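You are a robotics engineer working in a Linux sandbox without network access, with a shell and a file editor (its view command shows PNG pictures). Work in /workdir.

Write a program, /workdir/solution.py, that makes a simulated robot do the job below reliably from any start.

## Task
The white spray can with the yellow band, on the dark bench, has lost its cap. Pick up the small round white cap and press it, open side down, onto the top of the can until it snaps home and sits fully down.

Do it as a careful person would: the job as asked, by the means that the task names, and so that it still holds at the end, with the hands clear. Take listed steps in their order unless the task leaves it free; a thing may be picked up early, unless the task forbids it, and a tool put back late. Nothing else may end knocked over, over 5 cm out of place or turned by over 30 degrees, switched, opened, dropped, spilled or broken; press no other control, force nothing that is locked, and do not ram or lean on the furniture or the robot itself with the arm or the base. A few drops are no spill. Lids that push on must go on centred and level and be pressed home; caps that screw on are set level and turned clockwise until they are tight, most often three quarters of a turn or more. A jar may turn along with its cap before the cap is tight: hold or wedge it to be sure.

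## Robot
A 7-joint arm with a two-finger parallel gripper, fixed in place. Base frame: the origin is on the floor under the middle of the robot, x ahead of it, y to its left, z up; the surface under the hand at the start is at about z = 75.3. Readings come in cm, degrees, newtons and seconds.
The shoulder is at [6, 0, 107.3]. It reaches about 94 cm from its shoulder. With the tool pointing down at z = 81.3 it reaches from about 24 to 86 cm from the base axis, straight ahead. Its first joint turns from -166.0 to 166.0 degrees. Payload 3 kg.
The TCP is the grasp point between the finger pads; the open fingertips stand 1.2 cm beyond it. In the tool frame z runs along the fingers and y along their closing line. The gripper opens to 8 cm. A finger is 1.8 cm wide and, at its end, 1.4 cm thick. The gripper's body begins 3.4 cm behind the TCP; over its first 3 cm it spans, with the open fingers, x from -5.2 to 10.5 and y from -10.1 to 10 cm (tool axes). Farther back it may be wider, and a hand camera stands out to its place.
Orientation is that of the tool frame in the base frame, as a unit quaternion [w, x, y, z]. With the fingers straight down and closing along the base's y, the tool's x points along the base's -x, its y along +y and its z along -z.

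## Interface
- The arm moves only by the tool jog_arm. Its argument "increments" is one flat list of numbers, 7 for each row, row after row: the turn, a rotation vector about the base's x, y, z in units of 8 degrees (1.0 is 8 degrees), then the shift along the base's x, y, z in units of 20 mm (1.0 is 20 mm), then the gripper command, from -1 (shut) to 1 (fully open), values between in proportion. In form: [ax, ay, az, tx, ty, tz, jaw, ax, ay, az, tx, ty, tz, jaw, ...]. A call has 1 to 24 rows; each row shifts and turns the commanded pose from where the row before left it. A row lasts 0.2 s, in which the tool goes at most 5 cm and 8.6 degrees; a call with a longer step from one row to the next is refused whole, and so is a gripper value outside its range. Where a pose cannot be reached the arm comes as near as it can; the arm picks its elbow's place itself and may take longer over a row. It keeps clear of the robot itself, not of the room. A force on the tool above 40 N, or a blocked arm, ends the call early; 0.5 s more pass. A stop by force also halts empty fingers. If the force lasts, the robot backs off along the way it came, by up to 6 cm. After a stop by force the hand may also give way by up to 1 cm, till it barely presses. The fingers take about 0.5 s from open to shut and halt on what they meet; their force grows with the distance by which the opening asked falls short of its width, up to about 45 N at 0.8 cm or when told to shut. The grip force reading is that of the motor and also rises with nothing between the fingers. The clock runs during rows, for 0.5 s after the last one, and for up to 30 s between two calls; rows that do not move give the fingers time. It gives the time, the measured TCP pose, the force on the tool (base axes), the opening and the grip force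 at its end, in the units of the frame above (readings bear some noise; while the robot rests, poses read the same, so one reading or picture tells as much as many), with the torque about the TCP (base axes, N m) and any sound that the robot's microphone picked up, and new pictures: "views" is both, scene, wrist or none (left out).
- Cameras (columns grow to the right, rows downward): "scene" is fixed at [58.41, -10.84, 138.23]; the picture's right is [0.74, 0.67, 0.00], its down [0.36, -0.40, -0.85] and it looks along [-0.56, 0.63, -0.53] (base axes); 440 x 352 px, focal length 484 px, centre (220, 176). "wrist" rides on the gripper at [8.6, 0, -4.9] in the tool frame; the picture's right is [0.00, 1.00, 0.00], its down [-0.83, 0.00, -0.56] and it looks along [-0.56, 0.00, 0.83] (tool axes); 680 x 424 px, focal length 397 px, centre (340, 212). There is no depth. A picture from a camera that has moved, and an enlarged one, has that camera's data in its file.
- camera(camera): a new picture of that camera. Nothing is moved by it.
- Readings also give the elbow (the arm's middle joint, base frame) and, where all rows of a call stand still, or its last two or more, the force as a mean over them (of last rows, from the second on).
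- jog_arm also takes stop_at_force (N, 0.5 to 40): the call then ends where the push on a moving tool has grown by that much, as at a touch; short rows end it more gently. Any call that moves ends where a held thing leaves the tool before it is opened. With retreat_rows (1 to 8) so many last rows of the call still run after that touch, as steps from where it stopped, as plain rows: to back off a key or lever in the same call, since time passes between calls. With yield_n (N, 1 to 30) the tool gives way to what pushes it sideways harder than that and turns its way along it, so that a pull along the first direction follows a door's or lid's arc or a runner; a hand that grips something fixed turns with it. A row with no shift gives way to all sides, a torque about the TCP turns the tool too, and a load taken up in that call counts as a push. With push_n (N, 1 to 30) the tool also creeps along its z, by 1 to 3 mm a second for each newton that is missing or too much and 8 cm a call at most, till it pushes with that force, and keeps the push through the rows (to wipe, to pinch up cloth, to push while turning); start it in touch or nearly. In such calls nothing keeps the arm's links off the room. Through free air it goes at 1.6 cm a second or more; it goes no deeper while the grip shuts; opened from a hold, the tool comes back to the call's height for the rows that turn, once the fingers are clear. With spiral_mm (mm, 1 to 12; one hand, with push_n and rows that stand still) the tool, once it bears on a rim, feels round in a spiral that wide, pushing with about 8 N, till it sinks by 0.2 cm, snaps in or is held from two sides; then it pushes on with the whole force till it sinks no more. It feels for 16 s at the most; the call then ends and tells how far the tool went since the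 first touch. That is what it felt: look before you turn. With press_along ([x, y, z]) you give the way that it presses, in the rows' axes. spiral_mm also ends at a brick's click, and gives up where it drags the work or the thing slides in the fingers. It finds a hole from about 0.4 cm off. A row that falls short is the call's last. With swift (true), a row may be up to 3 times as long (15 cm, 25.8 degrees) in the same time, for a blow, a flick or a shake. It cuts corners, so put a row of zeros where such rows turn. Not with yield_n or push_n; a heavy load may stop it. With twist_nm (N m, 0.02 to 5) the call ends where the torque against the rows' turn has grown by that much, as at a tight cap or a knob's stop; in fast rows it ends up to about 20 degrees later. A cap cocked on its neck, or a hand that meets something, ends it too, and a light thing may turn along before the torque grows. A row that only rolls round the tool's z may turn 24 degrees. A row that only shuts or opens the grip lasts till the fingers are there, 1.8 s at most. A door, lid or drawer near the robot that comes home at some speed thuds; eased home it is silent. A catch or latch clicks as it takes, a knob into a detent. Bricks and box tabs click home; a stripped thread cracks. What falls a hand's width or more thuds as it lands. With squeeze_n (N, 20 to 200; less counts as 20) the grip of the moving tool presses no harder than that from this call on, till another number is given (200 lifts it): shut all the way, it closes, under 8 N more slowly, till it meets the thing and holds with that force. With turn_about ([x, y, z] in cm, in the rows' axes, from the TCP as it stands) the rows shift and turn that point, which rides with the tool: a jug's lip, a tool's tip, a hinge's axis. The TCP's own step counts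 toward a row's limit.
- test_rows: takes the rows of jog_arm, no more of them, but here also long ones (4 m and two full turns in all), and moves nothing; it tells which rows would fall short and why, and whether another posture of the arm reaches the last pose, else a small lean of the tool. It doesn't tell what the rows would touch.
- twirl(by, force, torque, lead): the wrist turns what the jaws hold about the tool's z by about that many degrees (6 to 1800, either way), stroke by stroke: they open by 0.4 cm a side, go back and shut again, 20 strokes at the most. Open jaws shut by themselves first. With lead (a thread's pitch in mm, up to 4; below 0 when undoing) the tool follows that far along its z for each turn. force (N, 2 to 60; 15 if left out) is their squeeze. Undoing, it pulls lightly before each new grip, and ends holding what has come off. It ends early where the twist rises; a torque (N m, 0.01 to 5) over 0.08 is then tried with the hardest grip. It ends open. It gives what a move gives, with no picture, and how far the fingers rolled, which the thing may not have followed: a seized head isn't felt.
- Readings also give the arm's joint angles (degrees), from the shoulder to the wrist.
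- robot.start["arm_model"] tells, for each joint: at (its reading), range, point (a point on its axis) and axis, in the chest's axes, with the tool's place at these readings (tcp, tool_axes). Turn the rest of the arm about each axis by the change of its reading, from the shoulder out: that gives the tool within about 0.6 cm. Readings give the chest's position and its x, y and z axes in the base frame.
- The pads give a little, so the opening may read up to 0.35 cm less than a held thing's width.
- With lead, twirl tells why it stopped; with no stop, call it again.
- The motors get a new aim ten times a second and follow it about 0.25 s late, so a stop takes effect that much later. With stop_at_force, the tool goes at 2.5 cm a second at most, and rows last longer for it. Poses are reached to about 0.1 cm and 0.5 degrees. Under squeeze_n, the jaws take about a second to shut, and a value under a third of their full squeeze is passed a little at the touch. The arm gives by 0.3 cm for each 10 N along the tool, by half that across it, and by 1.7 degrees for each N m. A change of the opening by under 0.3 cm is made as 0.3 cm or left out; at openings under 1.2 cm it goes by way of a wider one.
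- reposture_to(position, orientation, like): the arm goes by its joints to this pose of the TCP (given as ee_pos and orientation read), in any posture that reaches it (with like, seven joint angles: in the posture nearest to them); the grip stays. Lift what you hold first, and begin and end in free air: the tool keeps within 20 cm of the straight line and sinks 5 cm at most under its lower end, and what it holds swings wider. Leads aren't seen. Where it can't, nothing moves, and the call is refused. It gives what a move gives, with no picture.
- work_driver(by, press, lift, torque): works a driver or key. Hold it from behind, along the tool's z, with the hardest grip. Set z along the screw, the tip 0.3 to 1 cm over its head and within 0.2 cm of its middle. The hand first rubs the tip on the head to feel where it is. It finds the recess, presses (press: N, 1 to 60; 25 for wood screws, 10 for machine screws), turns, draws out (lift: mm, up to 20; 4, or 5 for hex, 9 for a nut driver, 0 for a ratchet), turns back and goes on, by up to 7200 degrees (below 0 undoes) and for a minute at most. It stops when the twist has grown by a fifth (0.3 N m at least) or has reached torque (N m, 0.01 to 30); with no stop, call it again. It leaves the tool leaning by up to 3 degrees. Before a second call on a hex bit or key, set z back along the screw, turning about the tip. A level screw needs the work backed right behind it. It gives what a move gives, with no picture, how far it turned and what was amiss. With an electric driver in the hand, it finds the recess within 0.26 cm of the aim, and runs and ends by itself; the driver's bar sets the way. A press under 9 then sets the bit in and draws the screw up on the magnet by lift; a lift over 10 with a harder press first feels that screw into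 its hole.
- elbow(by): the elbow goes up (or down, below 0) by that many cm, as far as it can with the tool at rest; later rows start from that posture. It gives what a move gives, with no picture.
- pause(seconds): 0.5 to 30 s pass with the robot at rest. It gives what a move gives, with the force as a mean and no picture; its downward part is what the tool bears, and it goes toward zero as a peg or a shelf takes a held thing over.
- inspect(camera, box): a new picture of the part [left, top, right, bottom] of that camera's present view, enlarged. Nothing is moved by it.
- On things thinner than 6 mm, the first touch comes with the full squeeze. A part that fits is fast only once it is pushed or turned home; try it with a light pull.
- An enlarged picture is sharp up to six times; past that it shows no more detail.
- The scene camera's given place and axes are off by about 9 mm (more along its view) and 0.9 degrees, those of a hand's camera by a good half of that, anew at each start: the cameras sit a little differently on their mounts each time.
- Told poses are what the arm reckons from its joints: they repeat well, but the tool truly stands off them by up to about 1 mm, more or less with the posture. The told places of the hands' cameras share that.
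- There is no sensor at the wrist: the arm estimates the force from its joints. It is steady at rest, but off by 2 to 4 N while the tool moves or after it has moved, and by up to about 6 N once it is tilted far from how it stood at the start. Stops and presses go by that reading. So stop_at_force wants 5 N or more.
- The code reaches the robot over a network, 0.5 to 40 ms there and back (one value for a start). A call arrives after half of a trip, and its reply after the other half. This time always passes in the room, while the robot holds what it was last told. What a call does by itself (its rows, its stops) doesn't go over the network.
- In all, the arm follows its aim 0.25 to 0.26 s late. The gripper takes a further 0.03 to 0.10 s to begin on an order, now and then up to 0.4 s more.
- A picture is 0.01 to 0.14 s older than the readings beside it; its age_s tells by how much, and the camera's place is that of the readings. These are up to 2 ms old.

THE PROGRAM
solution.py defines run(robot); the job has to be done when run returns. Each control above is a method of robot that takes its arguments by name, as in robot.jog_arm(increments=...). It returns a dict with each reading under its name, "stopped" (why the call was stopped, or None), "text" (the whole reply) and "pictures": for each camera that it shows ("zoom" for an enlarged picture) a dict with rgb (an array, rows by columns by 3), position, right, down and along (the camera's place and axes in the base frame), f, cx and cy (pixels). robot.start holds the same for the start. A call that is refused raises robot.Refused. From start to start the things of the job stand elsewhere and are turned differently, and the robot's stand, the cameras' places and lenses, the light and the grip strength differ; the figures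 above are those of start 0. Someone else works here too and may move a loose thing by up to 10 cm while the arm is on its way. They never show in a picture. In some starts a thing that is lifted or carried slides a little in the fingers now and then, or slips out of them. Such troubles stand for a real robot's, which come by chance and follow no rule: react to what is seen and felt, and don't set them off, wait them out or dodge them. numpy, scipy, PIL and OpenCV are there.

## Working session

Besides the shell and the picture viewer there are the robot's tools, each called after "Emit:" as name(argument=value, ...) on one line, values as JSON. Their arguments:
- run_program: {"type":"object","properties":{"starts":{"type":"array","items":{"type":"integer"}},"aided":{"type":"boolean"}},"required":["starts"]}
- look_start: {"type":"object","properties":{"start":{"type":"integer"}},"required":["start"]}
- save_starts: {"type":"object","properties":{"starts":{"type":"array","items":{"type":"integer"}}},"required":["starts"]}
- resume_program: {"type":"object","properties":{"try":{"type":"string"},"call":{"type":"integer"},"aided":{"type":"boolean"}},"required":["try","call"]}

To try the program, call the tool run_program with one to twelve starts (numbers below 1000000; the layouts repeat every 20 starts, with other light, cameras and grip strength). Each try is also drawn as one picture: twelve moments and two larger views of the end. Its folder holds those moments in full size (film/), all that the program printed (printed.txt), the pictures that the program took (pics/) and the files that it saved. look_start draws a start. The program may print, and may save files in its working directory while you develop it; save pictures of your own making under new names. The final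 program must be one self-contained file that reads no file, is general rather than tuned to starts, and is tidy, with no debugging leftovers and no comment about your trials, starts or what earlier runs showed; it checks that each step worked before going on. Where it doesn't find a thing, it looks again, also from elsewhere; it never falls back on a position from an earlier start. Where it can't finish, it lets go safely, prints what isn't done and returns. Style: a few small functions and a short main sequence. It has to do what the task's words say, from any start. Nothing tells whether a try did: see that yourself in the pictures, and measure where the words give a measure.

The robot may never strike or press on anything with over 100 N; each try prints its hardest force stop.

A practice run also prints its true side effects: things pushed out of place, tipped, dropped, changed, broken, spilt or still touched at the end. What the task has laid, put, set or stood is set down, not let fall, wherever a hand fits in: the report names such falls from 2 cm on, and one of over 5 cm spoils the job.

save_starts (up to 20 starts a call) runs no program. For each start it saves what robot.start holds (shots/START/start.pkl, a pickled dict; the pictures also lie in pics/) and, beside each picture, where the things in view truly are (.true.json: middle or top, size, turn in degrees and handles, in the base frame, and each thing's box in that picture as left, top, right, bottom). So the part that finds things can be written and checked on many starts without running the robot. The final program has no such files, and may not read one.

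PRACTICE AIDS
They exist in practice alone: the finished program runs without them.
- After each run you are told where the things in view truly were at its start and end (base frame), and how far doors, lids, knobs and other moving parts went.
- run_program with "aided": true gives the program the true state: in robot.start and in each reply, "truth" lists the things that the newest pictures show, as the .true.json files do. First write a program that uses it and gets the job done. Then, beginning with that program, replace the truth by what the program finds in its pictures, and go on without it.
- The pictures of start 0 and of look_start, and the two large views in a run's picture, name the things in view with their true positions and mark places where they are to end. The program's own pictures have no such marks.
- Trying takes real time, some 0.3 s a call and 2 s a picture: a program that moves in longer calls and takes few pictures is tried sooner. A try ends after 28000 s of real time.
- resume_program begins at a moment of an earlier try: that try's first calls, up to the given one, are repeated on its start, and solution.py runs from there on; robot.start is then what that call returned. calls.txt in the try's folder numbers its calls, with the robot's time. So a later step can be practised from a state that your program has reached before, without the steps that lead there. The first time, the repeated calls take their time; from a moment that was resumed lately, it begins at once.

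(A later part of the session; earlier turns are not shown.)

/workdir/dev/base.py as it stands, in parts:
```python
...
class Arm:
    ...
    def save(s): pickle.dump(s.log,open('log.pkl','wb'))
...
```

```bash
cd /workdir; sed -n 1,430p dev/main.py
```

```text
"""Put the white cap on the spray can and press it until it snaps home.

Lengths are in cm, angles in degrees, forces in N. Can, cap and mug are found as cylinders
whose outline is fitted to the edges in a picture. The cap's axis points to its closed end.
"""
from collections import namedtuple
from itertools import product

import cv2
import numpy as np
from scipy.ndimage import map_coordinates, maximum_filter
from scipy.optimize import least_squares
from scipy.spatial.distance import cdist
from scipy.spatial.transform import Rotation

Shape = namedtuple("Shape", "radius height")
Sighting = namedtuple("Sighting", "centre axis support")

CAN = Shape(3.09, 13.1)  # without the nozzle
CAP = Shape(2.895, 3.68)
MUG = Shape(3.9, 9.5)
NOZZLE_HEIGHT = 2.4
TRAY_HEIGHT = 3.5
BENCH_Z = 75.3  # a first guess; the can tells the true height

UP = np.array([0.0, 0.0, 1.0])
SEAT = (CAN.height / 2 + 0.25 + CAP.height / 2) * UP  # from the can's middle to the fitted cap's
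SHOULDER = np.array([6.0, 0.0, 107.3])
HIGH = 112  # height over the floor at which the arm may change its posture
HOVER = 25.5  # height of the tool over the bench for looking and travelling
LOW = 9.5  # the same for carrying the cap over the tray's rim
GAP = NOZZLE_HEIGHT + 1.5  # the cap is lined up this far over its seat
FINGERTIP = 1.2
OPENING = 7.0
SQUEEZE = 30
PRESS_FORCE = 30
LEAN_RANGE = (-30, 60)  # within it, a hand at the cap's height clears the bench
PATIENCE = 40  # each attempt uses up 1, each setback its cost


class Setback(Exception):
    """A step did not work."""

    def __init__(self, reason, cost=4):
        super().__init__(reason)
        self.cost = cost


# ---------------------------------------------------------------- geometry

def unit(v):
    return v / (np.linalg.norm(v, axis=-1, keepdims=True) + 1e-9)


def at_height(point, z):
    return np.array([point[0], point[1], z])


def apart(a, b):
    """Horizontal distance."""
    return np.linalg.norm((a - b)[..., :2], axis=-1)


def wrap(angle):
    return (angle + 180) % 360 - 180


def heading(yaw):
    return np.array([np.cos(np.radians(yaw)), np.sin(np.radians(yaw)), 0.0])


def yaw_of(direction):
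    return np.degrees(np.arctan2(direction[1], direction[0]))


def bearing(point):
    return yaw_of(point - SHOULDER)


def polar(yaw, reach, z):
    """The point at this bearing and horizontal distance from the shoulder."""
    return at_height(SHOULDER + reach * heading(yaw), z)


def facing(yaw, lean=0, roll=0):
    """Fingers down and the wrist camera looking towards yaw; a lean above 0 raises the camera."""
    return Rotation.from_euler("ZYX", [yaw, 180 + lean, roll], degrees=True)


def change(pose, other):
    """The shift and the turn from one pose to another."""
    return other[0] - pose[0], (other[1] * pose[1].inv()).as_rotvec(degrees=True)


def wrist_twist(position, rotation):
    """Roughly how far the last joint is from the middle of its range."""
    return wrap(yaw_of(rotation.apply([0, 1, 0])) - bearing(position) - 135)


def is_awkward(position, rotation):
    """Whether the pose would wind the wrist to its limit, or fold it back against the forearm."""
    return abs(wrist_twist(position, rotation)) > 145 or apart(position - rotation.apply(45 * UP), SHOULDER) < 26


def righting_lean(axis_in_tool):
    """The lean of the hand at which a cap that is held like this is upright."""
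    return np.degrees(np.arctan2(axis_in_tool[0], -axis_in_tool[2]))


def by_its_ends(axis_in_tool):
    """Whether the fingers close along the cap's axis, not across it."""
    return abs(axis_in_tool[1]) > 0.7


def box(*spans, step=1.5):
    """Points that fill a box."""
    return np.array(list(product(*[np.linspace(a, b, int((b - a) / step) + 2) for a, b in spans])))


# ---------------------------------------------------------------- seeing

class View:
    """A picture and its camera; mount is a shift and a turn that correct the camera, in its own axes."""

    def __init__(self, picture, mount=np.zeros(6)):
        axes = np.array([picture[name] for name in ("right", "down", "along")], float)
        self.eye = picture["position"] + mount[:3] @ axes
        self.axes = Rotation.from_rotvec(mount[3:] @ axes).apply(axes)
        self.f, self.middle = picture["f"], np.array([picture["cx"], picture["cy"]]) - 0.5
        self.rgb = cv2.GaussianBlur(np.asarray(picture["rgb"], np.float32), (0, 0), 0.8)
        self.grain = np.median(np.linalg.norm(np.diff(self.rgb, axis=1), axis=2))
        hue, saturation, self.value = cv2.split(cv2.cvtColor(self.rgb, cv2.COLOR_RGB2HSV))
        self.yellow = (abs(hue - 45) < 15) & (saturation > 0.6) & (self.value > 40)
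        self.pale = (saturation < 0.4) & (self.value > 95)
        self.bright = self.yellow | (self.value > 125)

    def project(self, points):
        local = (points - self.eye) @ self.axes.T
        return self.middle + self.f * local[..., :2] / np.maximum(local[..., 2:], 1.0)

    def shows(self, pixels):
        return np.all((pixels > 2) & (pixels < np.array(self.value.shape[::-1]) - 3), axis=-1)

    def scale(self, point):
        """Pixels per cm."""
        return self.f / max((point - self.eye) @ self.axes[2], 5.0)

    def area(self, pixels):
        """Mask of the convex hull of these pixels."""
        hull = cv2.convexHull(np.round(pixels).astype(np.int32))
        return cv2.fillConvexPoly(np.zeros(self.value.shape, np.uint8), hull, 1) > 0

    def within(self, mask, points):
        return points[sample(mask, self.project(points)) > 0.5]


def sample(layer, pixels, mode="constant"):
    return map_coordinates(np.asarray(layer, np.float32), [pixels[..., 1], pixels[..., 0]], order=1, mode=mode)


def outline(view, shape, centre, axis=UP):
    """Pixels and normals along a cylinder's near rim (48), far rim (24) and two sides (12 each)."""
    part = np.repeat([0, 1, 2], [48, 24, 24])[:, None]
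    around = np.r_[np.linspace(-0.98, 0.98, 48), np.linspace(-0.95, 0.95, 24), [-1] * 12, [1] * 12][:, None]
    along = np.r_[[0.5] * 48, [-0.5] * 24, np.tile(np.linspace(-0.44, 0.44, 12), 2)][:, None]
    to_eye = view.eye - centre[..., None, :]
    rise = to_eye @ axis[:, None]
    aside = to_eye - rise * axis
    arc = np.arccos(shape.radius / np.maximum(np.linalg.norm(aside, axis=-1, keepdims=True), shape.radius))
    angle = around * np.where((part == 0) & (abs(rise) > shape.height / 2), np.pi, arc)
    spokes = np.cos(angle) * unit(aside) + np.sin(angle) * np.cross(axis, unit(aside))
    points = centre[..., None, :] + shape.radius * spokes + np.copysign(shape.height, rise) * along * axis
    pixels = view.project(points)
    tangents = view.project(points + 0.01 * np.where(part == 2, axis, np.cross(axis, spokes))) - pixels
    return pixels, unit(tangents)[..., ::-1] * [1, -1]


def nearest_edges(view, pixels, normals, reach):
    """How far along each normal the likeliest edge lies, and how clear it is, from 0 to 1."""
    steps = 0.25 * np.arange(-int(4 * reach) - 3, int(4 * reach) + 4)
    lines = pixels[:, None] + steps[:, None] * normals[:, None]
    colours = np.stack([sample(view.rgb[..., c], lines, "nearest") for c in range(3)], axis=-1)
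    slope = np.linalg.norm(colours[:, 4:] - colours[:, :-4], axis=-1)
    floor = np.maximum(np.maximum(slope[:, 2:], slope[:, :-2]), 2 + 2 * view.grain)
    clarity = (slope[:, 1:-1] >= floor) * slope[:, 1:-1] / (slope[:, 1:-1] + 15)
    best = np.argmax(clarity * np.exp(-0.5 * (steps[3:-3] / reach) ** 2), axis=1)
    return steps[3:-3][best], clarity[np.arange(len(best)), best] * view.shows(pixels)


def fit(view, shape, centre, axis=UP, slack=0.7, may_tilt=True):
    """Draw a guessed cylinder onto the picture's edges. Support is the share of its outline that they bear out."""
    scale = view.scale(centre)

    def pose(q):
        return centre + q[:3], unit(axis + q[3:] / shape.radius) if may_tilt else axis

    def misfit(q):
        gaps = np.sum((outline(view, shape, *pose(q))[0] - pixels) * normals, axis=1) - offsets
        return np.r_[gaps * np.sqrt(clarity), 0.1 * q]

    q = np.zeros(6 if may_tilt else 3)
    for reach in np.geomspace(max(slack * scale, 4), max(0.1 * scale, 2), 5):
        pixels, normals = outline(view, shape, *pose(q))
        offsets, clarity = nearest_edges(view, pixels, normals, reach)
        q = least_squares(misfit, q, loss="cauchy", f_scale=reach / 5, max_nfev=8).x
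    pixels, normals = outline(view, shape, *pose(q))
    on_edge = nearest_edges(view, pixels, normals, max(0.07 * scale, 1))[1] > 0
    return Sighting(*pose(q), on_edge.sum() / max(view.shows(pixels).sum(), 50))


def candidates(view, shape, grid, axes=(UP,), count=3):
    """The places of the grid and the axes whose outline best matches the picture."""
    if not len(grid):
        return
    tone = np.log(view.rgb + 25)
    field = np.sum((cv2.Sobel(tone, -1, 1, 0) + 1j * cv2.Sobel(tone, -1, 0, 1)) ** 2, axis=2)
    field /= abs(field) + 0.15
    blur = 0.2 * view.scale(np.median(grid, axis=0))
    real, imaginary = (cv2.GaussianBlur(np.float32(part), (0, 0), blur) for part in (field.real, field.imag))

    def match(centres, axis):
        pixels, normals = outline(view, shape, centres, axis)
        wanted = (normals @ [1, 1j]) ** 2
        return np.mean(sample(real, pixels) * wanted.real + sample(imaginary, pixels) * wanted.imag, axis=1)

    batches = np.array_split(grid, len(grid) // 1000 + 1)
    scores = np.array([np.concatenate([match(batch, axis) for batch in batches]) for axis in axes])
    for _ in range(count):
        which, where = np.unravel_index(scores.argmax(), scores.shape)
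        yield grid[where], axes[which]
        scores[:, apart(grid, grid[where]) < 2] = -1


def best_of(sightings, support):
    return max((s for s in sightings if s.support > support), key=lambda s: s.support, default=None)


def first_good(sightings):
    """The best of sightings that come in the order of their likelihood; a later one has to be clearly better."""
    best = Sighting(np.zeros(3), UP, 0)
    for sighting in sightings:
        if sighting.support > best.support + 0.05:
            best = sighting
        if best.support > 0.9:
            break
    return best


def find_standing(view, shape, bench):
    """Pale cylinders on the bench. Their support allows for a camera that sits a little askew."""
    grid = view.within(view.pale, bench.grid(shape.height / 2 + np.linspace(-2.4, 2.4, 5)))
    for centre, _ in candidates(view, shape, grid):
        upright = best_of([fit(view, shape, centre + rise * UP, may_tilt=False) for rise in (0, 1.5, -1.5)], 0.3)
        if upright and abs(upright.centre[2] - bench.z - shape.height / 2) < 4.5:
            askew = fit(view, shape, upright.centre)
            yield upright._replace(support=max(upright.support, askew.support * (askew.axis[2] > 0.996)))


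def find_can(view, bench):
    """The pale cylinder of the can's size that has a yellow band round its foot."""
    def banded(can):
        front = yaw_of(view.eye - can.centre)
        band = [can.centre + CAN.radius * heading(front + a) - 4.8 * UP for a in range(-50, 51, 10)]
        return sample(view.yellow, view.project(np.array(band))).mean() > 0.3

    return best_of(filter(banded, find_standing(view, CAN, bench)), 0.65)


def oriented(view, cap):
    """The cap with its axis towards its closed end. An open end has a rim that is brighter than what lies within."""
    axis = cap.axis * np.sign(cap.axis @ (view.eye - cap.centre))
    aside = unit(np.cross(axis, view.eye - cap.centre))
    angles = np.radians(np.r_[75:130:3, -75:-130:-3])[:, None]
    spokes = CAP.radius * (np.cos(angles) * np.cross(aside, axis) + np.sin(angles) * aside)
    points = cap.centre + CAP.height / 2 * axis + np.linspace(0.76, 1, 15)[:, None, None] * spokes
    blue = sample(view.rgb[..., 2], view.project(points), "nearest") + 1
    is_open = np.median(blue[8:].max(axis=0) / blue[:5].mean(axis=0)) > 1.07 + 0.25 * abs(axis[2])
    return cap._replace(axis=-axis if is_open else axis)


def cap_guesses(view, bench):
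    """Likely centres and axes of the cap: standing on the bench, on top of the can, tipped over."""
    free = ~view.area(outline(view, CAN, bench.can)[0])
    if bench.mug is not None:
        free &= ~view.area(outline(view, MUG, bench.mug)[0])
    standing = list(candidates(view, CAP, view.within(free & maximum_filter(view.pale, 51), bench.grid(2.1))))
    yield from standing
    nearby = box((-1.5, 1.5), (-1.5, 1.5), (0, 0.2), step=0.3) * [1, 1, 4]
    yield from candidates(view, CAP, bench.can + SEAT + nearby / 2, count=1)
    tipped = [[unit(heading(a) + rise * UP) for a in range(0, 360, 24)] for rise in (0, 0.3, 0.65, 1.2, 2.4)]
    lying = list(candidates(view, CAP, view.within(free & view.pale, bench.grid(3.1)), tipped[0]))
    places = [at_height(place, bench.z + 3.1) for place, _ in standing + lying] + [bench.can + SEAT]
    for place, axes in product(places, tipped):
        yield from candidates(view, CAP, place + nearby, axes, count=1)


def find_cap(view, bench):
    def sightings():
        for centre, axis in cap_guesses(view, bench):
            for slack in 0.3, 0.7:
                cap = fit(view, CAP, centre, axis, slack)
                if np.linalg.norm(cap.centre - centre) < 0.06 * np.linalg.norm(view.eye - centre):
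                    in_view = view.shows(outline(view, CAP, cap.centre, cap.axis)[0]).mean()
                    yield cap._replace(support=cap.support * in_view)

    cap = first_good(sightings())
    return oriented(view, cap) if cap.support > 0.75 else None


def find_tray_rim(view, bench):
    """Points along the rim of the yellow tray, if it is in view."""
    can_area = view.area(outline(view, Shape(CAN.radius + 0.5, CAN.height + 1), bench.can)[0])
    count, labels, stats, _ = cv2.connectedComponentsWithStats(np.uint8(view.yellow & ~can_area))
    if count < 2:
        return None
    inside = view.area(np.argwhere(labels == 1 + stats[1:, cv2.CC_STAT_AREA].argmax())[:, ::-1])
    grid = np.mgrid[-40:40:0.15, -40:40:0.15, 0:1].reshape(3, -1).T + at_height(view.eye, bench.z)
    grid = view.within(inside, view.within(inside, grid) + TRAY_HEIGHT * UP)
    if not 150 < len(grid) * 0.15 ** 2 < 220:
        return None
    middle, size, angle = cv2.minAreaRect(np.float32(grid[:, :2]))
    corners = cv2.boxPoints((middle, (size[0] - 0.3, size[1] - 0.3), angle))
    return np.linspace(corners, np.roll(corners, 1, axis=0), 40).reshape(-1, 2)


# ---------------------------------------------------------------- the bench and the hand

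class Bench:
    """Where the bench's top and the things on it were last seen."""

    FINGER = np.r_[box((-1, 1), (CAP.height / 2, OPENING / 2 + 1.6), (-0.8, FINGERTIP), step=0.5),
                   box((-1.1, 1.1), (3, OPENING / 2 + 2.8), (-3.4, -1.2), step=0.7)]
    HAND = np.r_[FINGER, FINGER * [1, -1, 1], box((-5.3, 5.3), (-10.3, 10.3), (-10, -3.4)),
                 box((5, 10.5), (-2.5, 2.5), (-10, -3.4)), box((-5, 5), (-5, 5), (-26, -10), step=2.5)]

    def __init__(self):
        self.z, self.can, self.cap, self.mug, self.tray = BENCH_Z, None, None, None, None
        self.handle = []  # the places round the mug where its handle may be
        self.views = []

    def grid(self, heights):
        """The places where a thing may be: in reach, and near the can once that is known."""
        grid = np.stack(np.meshgrid(np.r_[-50:100:0.6], np.r_[-90:90:0.6], self.z + heights), axis=-1).reshape(-1, 3)
        grid = grid[abs(apart(grid, SHOULDER) - 57) < 35]
        return grid if self.can is None else grid[apart(grid, self.can) < 50]

    def open_area(self):
        """The middle of the bench's open part, in front of tray and mug, and its direction, which the tray shows."""
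        if self.tray is None:
            return self.cap, bearing(self.cap)
        tray = at_height(self.tray.mean(axis=0), self.z)
        ahead = bearing(tray if self.mug is None else (4 * tray + self.mug) / 5)
        skew = (yaw_of(self.tray[1] - self.tray[0]) - ahead + 45) % 90 - 45
        return polar(ahead, apart(tray, SHOULDER) - 24, self.z), ahead + skew

    def is_under(self, point):
        """Whether the bench's open part lies under this point."""
        middle, direction = self.open_area()
        return all(abs((point - middle) @ heading(direction + turn)) < 20 for turn in (0, 90))

    def clutter(self, spot):
        """The share of the dark top round this spot that most views show covered, as by the rag."""
        patch = at_height(spot, self.z) + [r * heading(a) for r in (2, 4, 6) for a in range(0, 360, 20)]
        votes = sum(sample(view.bright - 0.5, view.project(patch)) for view in self.views)
        return np.mean(votes > 0)

    def survey(self, view):
        self.views.append(view)
        can = find_can(view, self)
        if can:
            self.can = at_height(can.centre, self.can[2])
        mug = best_of((s for s in find_standing(view, MUG, self) if apart(s.centre, self.can) > 6), 0.7)
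        if mug:
            ring = mug.centre + 2.5 * UP + [5.6 * heading(a) for a in range(0, 360, 10)]
            self.mug, self.handle = mug.centre, ring[sample(~view.pale, view.project(ring)) < 1]
        tray = find_tray_rim(view, self)
        if tray is not None:
            self.tray = tray

    def obstacles(self, with_can):
        """The can, the mug and the tray as upright posts with a margin: rows of x, y, radius and height."""
        posts = [(*self.can[:2], CAN.radius + 0.8, CAN.height + NOZZLE_HEIGHT)] if with_can else []
        posts += [] if self.mug is None else [(*self.mug[:2], MUG.radius + 0.8, MUG.height + 0.5)]
        posts += [(*point[:2], 2.6, MUG.height) for point in self.handle]
        posts += [] if self.tray is None else [(*point, 0.4, TRAY_HEIGHT) for point in self.tray]
        return np.reshape(posts, (-1, 4))

    def clearance(self, position, rotation):
        """The room that the hand has in this pose. A low wrist has none beside the bench, where furniture may stand."""
        along = rotation.apply(UP)
        heel = position - 20.7 * along
        if heel[2] < self.z + 19 and not self.is_under(heel):
            return -1
        to_elbow = SHOULDER + 30 * UP - position
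        wrist = heel + 8.8 * unit(to_elbow - (to_elbow @ along) * along)
        points = np.r_[position + rotation.apply(self.HAND), wrist + box((-7, 7), (-7, 7), (-5.5, 0), step=3)]
        posts = self.obstacles(with_can=np.linalg.norm(position - self.can - SEAT) > 3)
        beside = cdist(points[:, :2], posts[:, :2]) - posts[:, 2]
        return np.maximum(beside, points[:, 2:] - self.z - posts[:, 3]).min(initial=10)

    def is_clear(self, poses):
        """Whether the hand has room all along the way through these poses."""
        for a, b in zip(poses, poses[1:]):
            shift, turn = change(a, b)
            for part in np.linspace(0.1, 1, 10):
                if self.clearance(a[0] + part * shift, Rotation.from_rotvec(part * turn, degrees=True) * a[1]) < 0:
                    return False
        return True


class Hand:
    """The robot's controls, with the commanded pose kept track of."""

    def __init__(self, robot):
        self.robot, self.reply, self.jaw = robot, robot.start, 1.0
        self.aim = self.position, self.rotation
        self.mount = np.zeros(6)
        self.load = None  # the held cap, in the tool's frame
        self.snapped = False
        self.chosen, self.failed = self.aim, []  # the pose last chosen; those that ended in a setback, with its cost

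    @property
    def position(self):
        return np.array(self.reply["ee_pos"], float)

    @property
    def rotation(self):
        return Rotation.from_quat(np.roll(self.reply["orientation"], -1))

    @property
```

```bash
cd /workdir; sed -n 430,840p dev/main.py
```

```text
    @property
    def holding(self):
        if self.load is None:
            return False
        return abs(self.reply["width"] - (CAP.height if by_its_ends(self.load.axis) else 2 * CAP.radius)) < 0.6

    @property
    def holds_upright(self):
        return self.holding and self.load.axis[2] < -0.965 and abs(self.load.centre[0]) < 1

    def failures_at(self, pose):
        return sum(cost for failed, cost in self.failed if all(np.linalg.norm(change(pose, failed), axis=1) < (8, 9)))

    def call(self, control, **arguments):
        try:
            return getattr(self.robot, control)(**arguments)
        except self.robot.Refused as refusal:
            raise Setback(refusal) from refusal

    def row(self, shift, turn):
        return [float(v) for v in (*turn / 8, *shift / 2, self.jaw)]

    def jog(self, shift, turn=np.zeros(3), rows=1, **options):
        """Shift and turn the tool in equal rows. Returns why it ended early, if it did."""
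        self.aim = self.aim[0] + shift, Rotation.from_rotvec(turn, degrees=True) * self.aim[1]
        for done in range(0, rows, 24):
            increments = self.row(shift / rows, turn / rows) * min(24, rows - done)
            self.reply = self.call("jog_arm", increments=increments, **options)
            self.snapped |= "snap" in str(self.reply.get("heard"))
            if self.reply["stopped"] or "out of reach" in self.reply["text"]:
                self.aim = self.position, self.rotation
                if "left the tool" in self.reply["text"]:
                    self.grip(OPENING)
                    raise Setback("the cap slipped out of the fingers", cost=0)
                return self.reply["stopped"] or "a pose was out of reach"
        return None

    def move(self, position, rotation=None, step=3.0, **options):
        shift, turn = change(self.aim, (position, self.aim[1] if rotation is None else rotation))
        rows = int(max(np.linalg.norm(shift) / step, np.linalg.norm(turn) / 8)) + 1
        trouble = self.jog(shift, turn, rows, **options)
        if trouble:
            raise Setback(trouble)

    def route(self, position, rotation):
        """The poses that lead to this one: straight up first, then across without winding the wrist past its limit."""
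        above = at_height(self.aim[0], position[2])
        poses = [(above, self.aim[1])] if self.aim[0][2] < position[2] - 0.5 else []
        if abs(wrist_twist(*self.aim) - wrist_twist(position, rotation)) > 150:
            halfway = (above + position) / 2
            poses.append((halfway, facing(bearing(halfway) + 45)))
        return poses + [(position, rotation)]

    def travel(self, position, rotation):
        for pose in self.route(position, rotation):
            self.move(*pose)

    def reaches(self, position, rotation, z):
        """Whether the arm can travel at height z and come down to this pose, with a little to spare."""
        poses = [self.aim] + self.route(at_height(position, z), rotation) + [(position - 3 * UP, rotation)]
        increments = [value for a, b in zip(poses, poses[1:]) for value in self.row(*change(a, b))]
        return "every row is in reach" in self.call("test_rows", increments=increments)["text"]

    def straighten(self, yaw):
        """Rise, and go by the joints to the plain posture at this bearing."""
        self.jog(max(HIGH - self.aim[0][2], 0) * UP, rows=12)
        position, orientation = polar(yaw, 44, HIGH).tolist(), np.roll(facing(yaw).as_quat(), 1).tolist()
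        like = [float(yaw), -20, 0, 130, 0, 70, 0]
        self.reply = self.call("reposture_to", position=position, orientation=orientation, like=like)
        self.aim = self.position, self.rotation

    def grip(self, opening):
        self.jaw, self.load = opening / 4 - 1, None
        self.jog(np.zeros(3), rows=3, squeeze_n=SQUEEZE)

    def release(self, z):
        """Open the fingers wide and go straight up to this height."""
        self.grip(8)
        self.move(at_height(self.position, z))

    def carries(self, cap):
        """Note where the cap sits in the fingers."""
        to_tool = self.rotation.inv()
        self.load = cap._replace(centre=to_tool.apply(cap.centre - self.position), axis=to_tool.apply(cap.axis))

    def picture(self, camera):
        return self.call("camera", camera=camera)["pictures"][camera]

    def look(self):
        return View(self.picture("wrist"), self.mount)


def clear_post(hand):
    """If the forearm is behind the post on the robot's stand, fold the arm and bring it past over the shoulder."""
    yaw, reach, z = bearing(hand.position), apart(hand.position, SHOULDER), hand.position[2]
    if yaw < 100 or hand.reaches(polar(70, 44, HIGH), facing(70), HIGH):
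        return
    hand.move(polar(yaw + 8, reach + 8, z))
    for waypoint in (160, 46, 112), (175, 28, 123), (160, 10, 130), (60, 30, 123):
        hand.move(polar(*waypoint), facing(70))
    hand.straighten(70)


# ---------------------------------------------------------------- finding things

def places_to_look(hand, bench, find, last_seen):
    """Where the thing was last seen, where the scene camera shows it, then all over the bench."""
    if last_seen is not None:
        yield last_seen
    middle = bearing(hand.position if last_seen is None else last_seen)
    for turn, reach in [(0, 38), (-30, 38), (-25, 60), (0, 72), (25, 60), (30, 38), (55, 44), (0, 52), (-55, 44)]:
        hint = find(View(hand.picture("scene")), bench)
        if hint and hint.support > 0.85 and (last_seen is None or apart(hint.centre, last_seen) > 3):
            last_seen = hint.centre
            yield last_seen
        yield polar(np.clip(middle + turn, -100, 100), reach, bench.z)


def viewpoint(place, bench, stand_off):
    """A pose from which the wrist camera sees this place, without the can in between."""
    yaws = bearing(place) + np.array([0, 75, -75])
    yaw = max(yaws, key=lambda a: min(apart(place - stand_off * heading(a), bench.can), 7)) if stand_off else yaws[0]
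    position = place - stand_off * heading(yaw)
    return polar(bearing(position), np.clip(apart(position, SHOULDER), 32, 72), bench.z + HOVER), facing(yaw)


def locate(hand, bench, find, last_seen, name, stand_off=0):
    """Bring the wrist camera over a thing. Returns the sighting and the view."""
    for place in places_to_look(hand, bench, find, last_seen):
        for _ in range(3):
            pose = viewpoint(place, bench, stand_off)
            if not hand.reaches(*pose, bench.z + HOVER):
                break
            hand.travel(*pose)
            view = hand.look()
            seen = find(view, bench)
            if seen is None:
                break
            if apart(seen.centre, place) < 2.5:
                return seen, view
            place = seen.centre
    hand.straighten(bearing(hand.position))
    raise Setback(f"the {name} is nowhere to be seen", cost=12)


def calibrate(hand, bench):
    """Find how the wrist camera truly sits, such that the can shows upright and in one place from all sides."""
    can = locate(hand, bench, find_can, bench.can, "can")[0].centre
    bench.can, pictures = can, [hand.picture("wrist")]
    for turn, roll, distance in ((-40, -15, 10), (0, 25, 16), (50, -15, 10)):
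        rotation = facing(bearing(can) + turn, 0, roll)
        hand.move(can + CAN.height / 2 * UP - distance * rotation.apply(UP), rotation)
        pictures.append(hand.picture("wrist"))
    rows, seen = [np.c_[np.zeros((6, 3)), np.diag(np.repeat([0.05, 3.0], 3))]], [np.zeros(6)]
    sightings = [(view, can) for view in map(View, pictures) if (can := find_can(view, bench))]
    if len(sightings) < 3:
        raise Setback("the can went out of sight")
    for view, can in sightings:
        can = fit(view, CAN, can.centre)
        for rise in (CAN.height / 2, -CAN.height / 2):
            end = can.centre + rise * can.axis
            rows.append(np.c_[np.eye(3), -view.axes.T, -np.cross(view.axes, end - view.eye).T])
            seen.append(end - rise * UP)
    solution, misfit = np.linalg.lstsq(np.vstack(rows), np.concatenate(seen), rcond=None)[:2]
    if misfit[0] > 0.2:
        raise Setback("the views of the can disagree")
    bench.can, bench.z, hand.mount = solution[:3], solution[2] - CAN.height / 2, solution[3:]
    bench.views = [View(hand.picture("scene"))] + [view for view, _ in sightings]


def see_held_cap(hand, view):
    """Measure the cap in the fingers, where it may have slid. Returns whether it could be made out."""
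    shifts = [(aside, 0, down) for down in (0, 0.9) for aside in (0, 0.7, -0.7)]
    centres = hand.position + hand.rotation.apply(hand.load.centre + shifts)
    axes = (hand.rotation * Rotation.from_euler("y", [[0], [18], [-18]], degrees=True)).apply(hand.load.axis)
    cap = first_good(fit(view, CAP, centre, axis) for axis in axes for centre in centres)
    if cap.support > 0.65:
        hand.carries(cap)
    return cap.support > 0.65


def is_seated(view, bench):
    """Whether the cap shows level and fully down on the can."""
    seat = bench.can + SEAT
    cap = first_good(fit(view, CAP, seat + (x, y, 0), slack=0.15) for x, y in product((0, 0.25, -0.25), repeat=2))
    return cap.support > 0.75 and cap.axis[2] > 0.998 and np.linalg.norm(cap.centre - seat) < 0.4


# ---------------------------------------------------------------- handling the cap

def choose_pose(hand, bench, options, purpose, ample=0.8):
    """Of options (cost, poses), the first pose of the cheapest one whose poses all have room and are in reach."""
    ranked = []
    for cost, poses in options:
        room = min(bench.clearance(*pose) for pose in poses)
        if room > 0 and not any(is_awkward(*pose) for pose in poses):
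            ranked.append((cost - 15 * min(room, ample) + 10 * hand.failures_at(poses[0]), poses))
    if not ranked:
        raise Setback(f"there is no room to {purpose}", cost=8)
    for _, poses in sorted(ranked, key=lambda option: option[0])[:60]:
        if all(hand.reaches(*pose, bench.z + HOVER) for pose in poses):
            hand.chosen = poses[0]
            return poses[0]
    hand.straighten(bearing(bench.can))
    raise Setback(f"the arm could not reach to {purpose}")


def side_grasps(cap, bench):
    """Grasps across the cap's diameter; those from which it is soonest upright cost least."""
    ahead = bearing(cap.centre)
    if abs(cap.axis[2]) > 0.99:
        yaws = ahead + np.arange(0, 360, 7.5)
    else:
        yaws = yaw_of(cap.axis) + np.array([0, 12, -12, 180, 192, 168])
    deep = cap.centre[2] + 0.4 + 0.4 * abs(cap.axis[2])
    over_rim = max(deep, bench.z + TRAY_HEIGHT + FINGERTIP + 0.1)
    ways = [(over_rim, 0, 0)] + [(deep, lean, 0) for lean in (0, -20, *LEAN_RANGE)]
    ways += [(deep, 0, roll) for roll in (14, -14, 28, -28)]
    for yaw, (z, lean, roll) in product(yaws, ways):
        rotation = facing(yaw, lean, roll)
        axis = rotation.inv().apply(cap.axis)
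        needed = righting_lean(axis)
        turning = abs(needed - np.clip(needed, *LEAN_RANGE)) + 80 * (abs(needed) > 10) + 200 * abs(axis[1])
        cost = turning + abs(roll) + 2 * max(lean, 0) + 25 * (z - deep) + 0.05 * abs(wrap(yaw - ahead))
        yield cost, [(at_height(cap.centre, z), rotation)]


def end_grasps(cap):
    """Grasps of a cap on its side by its top and its rim: they only serve to get it out of a tight spot."""
    if abs(cap.axis[2]) > 0.25:
        return
    for turn, skew, lean in product((90, -90), (0, 12, -12), (0, *LEAN_RANGE)):
        rotation = facing(yaw_of(cap.axis) + turn + skew, lean)
        yield 200 + abs(lean) + 3 * abs(skew), [(cap.centre - rotation.apply((CAP.radius - 0.5) * UP), rotation)]


def approach(hand, bench, cap):
    """Bring the open fingers round the cap, once a near view bears out how it lies. Returns that sighting."""
    hand.grip(OPENING)
    for _ in range(3):
        position, rotation = choose_pose(hand, bench, [*side_grasps(cap, bench), *end_grasps(cap)], "grasp the cap")
        hand.travel(at_height(position, bench.z + HOVER - 5), rotation)
        hand.move(position + 5 * UP, step=1, stop_at_force=10)
        view = hand.look()
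        near = first_good(fit(view, CAP, cap.centre + rise * UP, cap.axis, 0.5) for rise in (0, 0.6, 1.2, -0.6))
        if abs(near.axis @ unit(view.eye - near.centre)) > 0.4:
            near = oriented(view, near)
        if near.support > 0.55 and np.linalg.norm(near.centre - cap.centre) < 0.6 and near.axis @ cap.axis > 0.97:
            hand.move(position + at_height(near.centre - cap.centre, 0), step=0.25, stop_at_force=8)
            return near
        if near.support < 0.75:
            break
        cap = near
    raise Setback("the cap is not where it was seen")


def grasp(hand, bench):
    cap, view = locate(hand, bench, find_cap, bench.cap, "cap", stand_off=5)
    bench.cap = cap.centre
    bench.survey(view)
    cap = approach(hand, bench, cap)
    hand.grip(0)
    axis = hand.rotation.inv().apply(cap.axis)
    squared_up = unit(axis * ([0, 1, 0] if by_its_ends(axis) else [1, 0, 1]))
    hand.carries(cap._replace(axis=hand.rotation.apply(squared_up)))
    if not hand.holding:
        hand.grip(OPENING)
        raise Setback("the fingers missed the cap")


def resting_lean(axis_in_tool):
    """The lean at which the held cap comes to rest upright or, failing that, on its side or its top."""
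    needed = 0 if by_its_ends(axis_in_tool) else righting_lean(axis_in_tool)
    lean = np.clip(needed, *LEAN_RANGE)
    if abs(needed - lean) < 35 or abs(abs(needed - lean) - 90) < 15:
        return lean
    return np.clip((needed + 45) % 90 - 45, *LEAN_RANGE)


def resting_places(load, bench):
    """Poses that rest the held cap on the bare bench, each with the grasp that would follow."""
    lean = resting_lean(load.axis)
    axis = facing(0, lean).apply(load.axis)
    height = abs(axis[2]) * CAP.height / 2 + np.hypot(*axis[:2]) * CAP.radius
    middle, direction = bench.open_area()
    for ahead, aside in product(np.linspace(-8, 8, 5), np.linspace(-14, 14, 9)):
        spot = at_height(middle, bench.z + height) + ahead * heading(direction) + aside * heading(direction + 90)
        cost = abs(aside) + abs(apart(spot, SHOULDER) - 48) + apart(spot, bench.cap) / 2 + 300 * bench.clutter(spot)
        for turn in range(-100, 181, 20):
            yaw = bearing(middle) + turn
            release = spot - facing(yaw, lean).apply(load.centre), facing(yaw, lean)
            regrasp = spot + 0.5 * UP, facing(yaw) if abs(axis[2]) > 0.7 else facing(yaw + yaw_of(-axis), -20)
            yield cost + abs(turn) / 10, [release, regrasp]


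def set_down(hand, bench):
    """Stand the held cap on a free part of the bench, as near to upright as the hand can turn it."""
    position, rotation = choose_pose(hand, bench, resting_places(hand.load, bench), "set the cap down", ample=3)
    low_way = [hand.aim] + hand.route(at_height(position, bench.z + LOW), rotation)
    hand.travel(at_height(position, bench.z + (LOW if bench.is_clear(low_way) else HOVER - 4)), rotation)
    hand.move(position + 1.5 * UP, step=1, stop_at_force=10)
    if not hand.jog(-2.7 * UP, rows=18, stop_at_force=6):
        raise Setback("there is nothing under the cap to set it on")
    bench.cap = hand.position + rotation.apply(hand.load.centre)
    hand.release(bench.z + HOVER)


def over_can(hand, bench):
    """The pose in which the held cap is level and centred, clear of the nozzle."""
    rotation = Rotation.from_rotvec(np.cross(hand.aim[1].apply(hand.load.axis), UP)) * hand.aim[1]
    return bench.can + SEAT + GAP * UP - rotation.apply(hand.load.centre), rotation


def line_up(hand, bench):
    """Bring the held cap to 1 cm over its seat, by sight. Returns False if it needs a better grip first."""
    if not hand.holds_upright:
        return False
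    hand.move(at_height(hand.aim[0], over_can(hand, bench)[0][2]))
    for _ in range(6):
        view = hand.look()
        if not (see_held_cap(hand, view) and hand.holds_upright):
            return False
        if apart(hand.position, bench.can) < 2:
            can = fit(view, CAN, bench.can, may_tilt=False)
            bench.can = (can if can.support > 0.6 else locate(hand, bench, find_can, bench.can, "can")[0]).centre
        position, rotation = over_can(hand, bench)
        shift, turn = change(hand.aim, (position, rotation))
        if np.linalg.norm(shift) < 0.3 and np.linalg.norm(turn) < 3:
            hand.move(position - (GAP - 1) * UP, rotation, step=0.5, stop_at_force=8)
            return True
        hand.travel(position, rotation)
    raise Setback("the cap could not be centred over the can")


def press(hand, depth):
    """Go straight down in small steps till the cap snaps or the full force is reached. Returns the force."""
    line, rest = hand.aim[0], hand.reply["contact_force"][2]
    floor, force = line[2] - depth, 0
    while not hand.snapped and force < PRESS_FORCE and hand.position[2] > floor and hand.aim[0][2] > floor - 2:
        trim = 0.4 * (line - hand.position) * (force < 4)
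        trouble = hand.jog(at_height(trim, -0.2))
        if trouble:
            raise Setback(trouble)
        force = hand.reply["contact_force"][2] - rest
    hand.move(at_height(hand.aim[0], hand.position[2] - 0.1), step=0.5)
    return force


def press_home(hand, bench):
    """Press the cap on; if it slides in the fingers before it snaps, let go and press on its top."""
    force = press(hand, 1.7)
    if hand.snapped:
        return
    if not 8 < force < PRESS_FORCE:
        raise Setback("the cap missed its seat")
    bench.cap = bench.can + SEAT
    hand.release(hand.position[2] + 7)
    cap = fit(hand.look(), CAP, bench.cap + 0.3 * UP, slack=0.4)
    if cap.support < 0.55 or np.linalg.norm(cap.centre - bench.cap) > 0.8:
        raise Setback("the cap does not rest on the can")
    hand.grip(0)
    hand.move(cap.centre + (CAP.height / 2 + FINGERTIP + 0.8) * UP, facing(bearing(cap.centre)), step=1)
    press(hand, 1.5)


def attempt(hand, bench):
    """One go at the job, from whatever state things are in."""
    if not hand.mount.any():
        clear_post(hand)
        calibrate(hand, bench)
    if np.abs(hand.reply["joint angles"])[[2, 4]].max() > 110 and not hand.holding:
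        hand.straighten(bearing(bench.can))
    if not hand.holding:
        grasp(hand, bench)
    if line_up(hand, bench):
        press_home(hand, bench)
    else:
        set_down(hand, bench)


def finish(hand, bench):
    """Let go, lift the hand clear and look whether the cap sits as it should."""
    if hand.holding and not hand.snapped:
        set_down(hand, bench)
    hand.release(bench.z + HOVER)
    if not hand.snapped:
        raise Setback("the cap has not snapped home on the can")
    if not is_seated(hand.look(), bench):
        raise Setback("the cap snapped, but is not seen to sit level and fully down")


def run(robot):
    hand, bench, patience = Hand(robot), Bench(), PATIENCE
    while patience > 0 and not hand.snapped:
        patience -= 1
        try:
            attempt(hand, bench)
        except Setback as setback:
            print(f"Setback: {setback}.")
            patience -= setback.cost
            hand.failed.append((hand.chosen, setback.cost))
    try:
        finish(hand, bench)
        print("Done: the cap has snapped home and sits fully down on the can.")
    except Setback as setback:
        print(f"Not done: {setback}.")
```

View /workdir/runs/041_start3006/film.png

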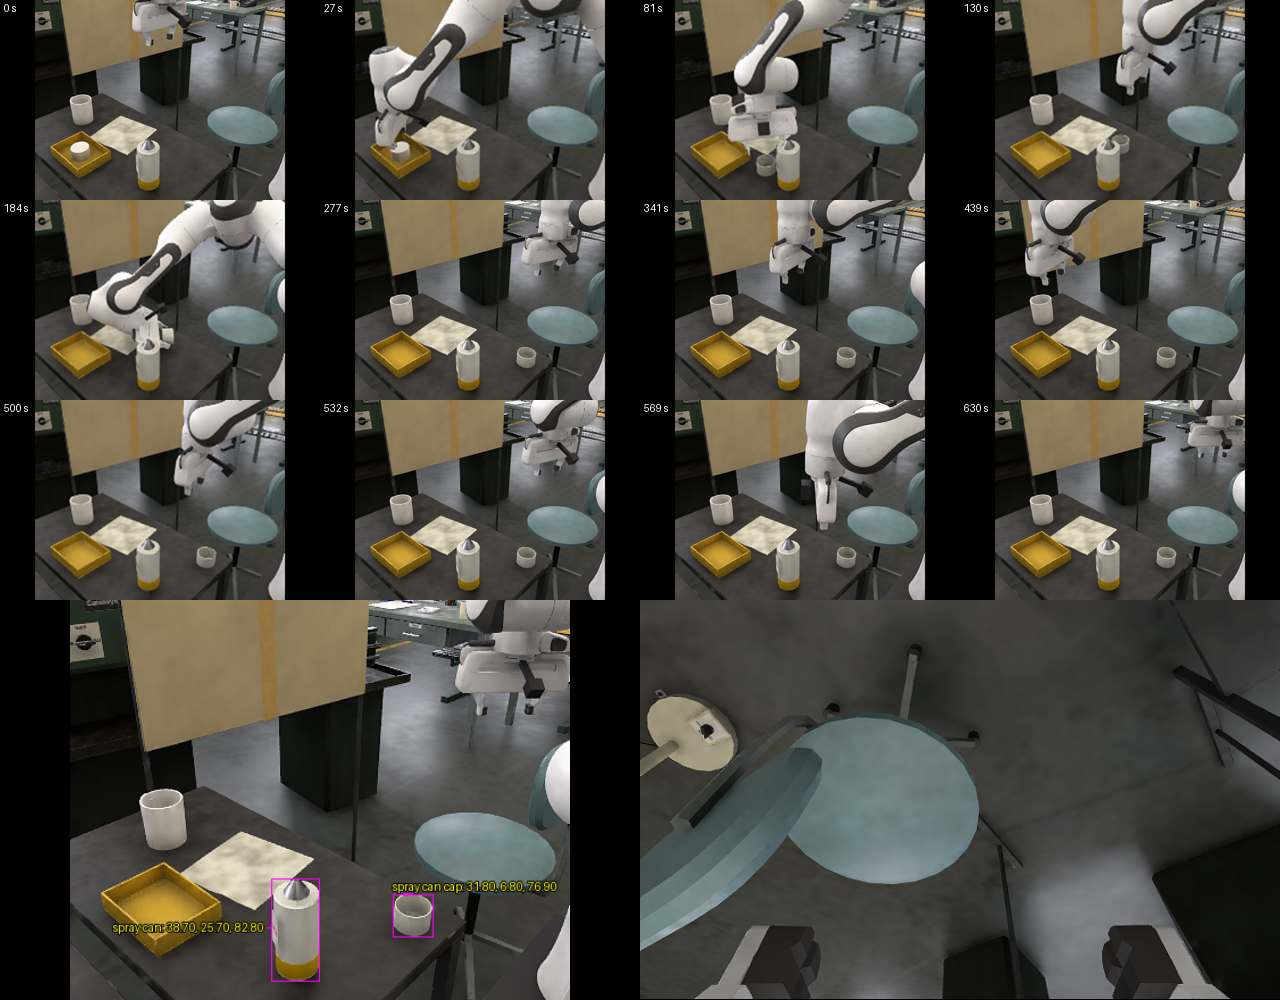

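```bash
cd /workdir; ls runs/041_start3006/pics | grep png | tr '\n' ' '; echo; cut -c1-170 runs/041_start3006/calls.txt | sed -n 1,200p
```

```text
000_scene.png 000_wrist.png 001_scene.png 004_wrist.png 005_wrist.png 008_wrist.png 010_wrist.png 012_wrist.png 013_scene.png 014_scene.png 018_wrist.png 025_wrist.png 035_wrist.png 041_wrist.png 046_wrist.png 053_wrist.png 054_scene.png 057_wrist.png 064_wrist.png 077_wrist.png 078_scene.png 082_wrist.png 086_wrist.png 089_wrist.png 096_wrist.png 108_wrist.png 114_wrist.png 130_wrist.png 136_wrist.png 151_wrist.png 157_wrist.png 161_wrist.png 168_wrist.png 169_scene.png 172_wrist.png 175_wrist.png 176_scene.png 179_wrist.png 180_scene.png 183_wrist.png 184_scene.png 187_wrist.png 188_scene.png 191_wrist.png 192_scene.png 195_wrist.png 196_scene.png 199_wrist.png 200_scene.png 203_wrist.png 204_scene.png 207_wrist.png 213_wrist.png 214_scene.png 217_wrist.png 220_wrist.png 221_scene.png 224_wrist.png 225_scene.png 228_wrist.png 229_scene.png 232_wrist.png 233_scene.png 236_wrist.png 237_scene.png 240_wrist.png 243_wrist.png 244_scene.png 247_wrist.png 248_scene.png 251_wrist.png 254_wrist.png 255_scene.png 258_wrist.png 261_wrist.png 267_wrist.png 268_scene.png 271_wrist.png 274_wrist.png 275_scene.png 278_wrist.png 279_scene.png 282_wrist.png 283_scene.png 286_wrist.png 287_scene.png 290_wrist.png 291_scene.png 294_wrist.png 295_scene.png 298_wrist.png 299_scene.png 302_wrist.png 305_wrist.png 306_scene.png 309_wrist.png 312_wrist.png 
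1 0.0 s camera
2 1.4 s test_rows
3 4.0 s jog_arm
4 4.0 s camera
5 4.7 s camera
6 6.5 s jog_arm
7 6.5 s camera
8 8.5 s jog_arm
9 8.5 s camera
10 10.6 s jog_arm
11 10.7 s camera
12 13.5 s camera
13 13.6 s camera
14 13.8 s test_rows
15 14.5 s jog_arm
16 16.7 s jog_arm
17 16.7 s camera
18 19.3 s jog_arm
19 20.1 s test_rows
20 21.2 s jog_arm
21 26.7 s jog_arm
22 26.8 s camera
23 31.6 s jog_arm
24 32.9 s jog_arm
25 34.4 s jog_arm
26 36.0 s jog_arm
27 36.0 s test_rows
28 37.3 s jog_arm
29 38.4 s jog_arm
30 38.4 s camera
31 40.7 s jog_arm
32 41.4 s test_rows
33 42.5 s jog_arm
34 48.0 s jog_arm
35 48.0 s camera
36 52.9 s jog_arm
37 54.2 s jog_arm
38 55.9 s jog_arm
39 56.0 s camera
40 57.6 s jog_arm
41 59.2 s jog_arm
42 59.2 s test_rows
43 60.1 s jog_arm
44 61.3 s jog_arm
45 61.3 s camera
46 67.6 s camera
47 67.8 s test_rows
48 70.4 s jog_arm
49 70.4 s camera
50 72.7 s jog_arm
51 73.5 s test_rows
52 75.2 s jog_arm
53 80.8 s jog_arm
54 80.8 s camera
55 85.6 s jog_arm
56 87.0 s jog_arm
57 88.9 s test_rows
58 89.0 s test_rows
59 90.9 s jog_arm
60 92.6 s jog_arm
61 94.1 s jog_arm
62 94.1 s test_rows
63 95.1 s jog_arm
64 96.2 s jog_arm
65 96.2 s camera
66 103.8 s camera
67 111.2 s test_rows
68 114.7 s jog_arm
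69 114.8 s camera
70 120.3 s test_rows
71 124.2 s jog_arm
72 124.3 s camera
73 124.4 s test_rows
74 126.5 s jog_arm
75 126.5 s camera
76 129.6 s jog_arm
77 130.3 s test_rows
78 132.1 s jog_arm
79 137.7 s jog_arm
80 137.7 s camera
81 142.5 s jog_arm
82 143.8 s jog_arm
83 145.8 s test_rows
84 145.8 s test_rows
85 147.0 s jog_arm
86 148.1 s jog_arm
87 149.7 s jog_arm
88 149.7 s test_rows
89 151.6 s jog_arm
90 153.3 s jog_arm
91 153.3 s camera
92 155.9 s jog_arm
93 156.8 s test_rows
94 158.5 s jog_arm
95 164.1 s jog_arm
96 164.2 s camera
97 169.0 s jog_arm
98 170.3 s jog_arm
99 172.5 s test_rows
100 172.5 s test_rows
101 173.7 s jog_arm
102 176.8 s jog_arm
103 179.4 s jog_arm
104 182.2 s jog_arm
105 183.6 s jog_arm
106 185.7 s jog_arm
107 185.7 s test_rows
108 188.1 s jog_arm
109 188.1 s camera
110 191.8 s jog_arm
111 191.9 s test_rows
112 193.7 s jog_arm
113 199.0 s jog_arm
114 199.1 s camera
115 203.8 s jog_arm
116 205.2 s jog_arm
117 207.1 s test_rows
118 207.1 s test_rows
119 208.1 s jog_arm
120 211.0 s jog_arm
121 214.1 s jog_arm
122 216.4 s jog_arm
123 217.7 s jog_arm
124 219.8 s jog_arm
125 219.9 s test_rows
126 222.0 s jog_arm
127 222.0 s camera
128 224.7 s jog_arm
129 225.5 s test_rows
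130 226.7 s jog_arm
131 232.3 s jog_arm
132 232.3 s camera
133 237.1 s jog_arm
134 238.4 s jog_arm
135 240.3 s jog_arm
136 240.4 s camera
137 241.5 s jog_arm
138 243.0 s jog_arm
139 243.1 s test_rows
140 244.0 s jog_arm
141 245.1 s jog_arm
142 245.2 s camera
143 252.2 s camera
144 252.4 s test_rows
145 253.3 s jog_arm
146 253.3 s camera
147 260.3 s test_rows
148 261.3 s jog_arm
149 261.3 s camera
150 268.4 s camera
151 268.7 s test_rows
152 270.4 s jog_arm
153 270.4 s camera
154 277.1 s camera
155 277.4 s test_rows
156 279.5 s jog_arm
157 279.5 s camera
158 286.0 s camera
159 286.2 s test_rows
160 288.8 s jog_arm
161 288.8 s camera
162 295.6 s camera
163 295.9 s test_rows
164 298.4 s jog_arm
165 298.4 s camera
166 305.4 s camera
167 305.6 s test_rows
168 307.8 s jog_arm
169 307.8 s camera
170 314.9 s camera
171 315.1 s test_rows
172 317.0 s jog_arm
173 317.0 s camera
174 323.2 s camera
175 330.6 s test_rows
176 333.9 s jog_arm
177 333.9 s camera
178 340.8 s camera
179 341.0 s test_rows
180 344.3 s jog_arm
181 344.4 s camera
182 354.0 s jog_arm
183 357.1 s reposture_to
184 357.1 s test_rows
185 360.2 s jog_arm
186 360.3 s camera
187 367.8 s camera
188 368.0 s test_rows
189 368.9 s jog_arm
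190 369.0 s camera
191 376.6 s test_rows
192 377.6 s jog_arm
193 377.6 s camera
194 385.1 s camera
195 385.3 s test_rows
196 387.1 s jog_arm
197 387.2 s camera
198 394.5 s camera
199 394.7 s test_rows
200 396.8 s jog_arm
```

```bash
cd /workdir; cat dev/off1.py; python3 -c "
from PIL import Image
d='runs/041_start3006/pics/'
names=['168_wrist','172_wrist','175_wrist','179_wrist','213_wrist','217_wrist']
im=Image.new('RGB',(680*2,424*3))
for i,n in enumerate(names): im.paste(Image.open(d+n+'.png'),(680*(i%2),424*(i//2)))
im.save('/tmp/m.png')"
```

```text
import sys,json; sys.path.insert(0,'/workdir/dev')
import numpy as np, cv2
from main import *
np.set_printoptions(precision=2,suppress=True)
def pic(d,n):
    j=json.load(open(f'{d}/pics/{n}.json')); j=j.get('camera',j) if isinstance(j.get('camera'),dict) else j
    j['rgb']=cv2.imread(f'{d}/pics/{n}.png')[...,::-1].copy(); return j
```

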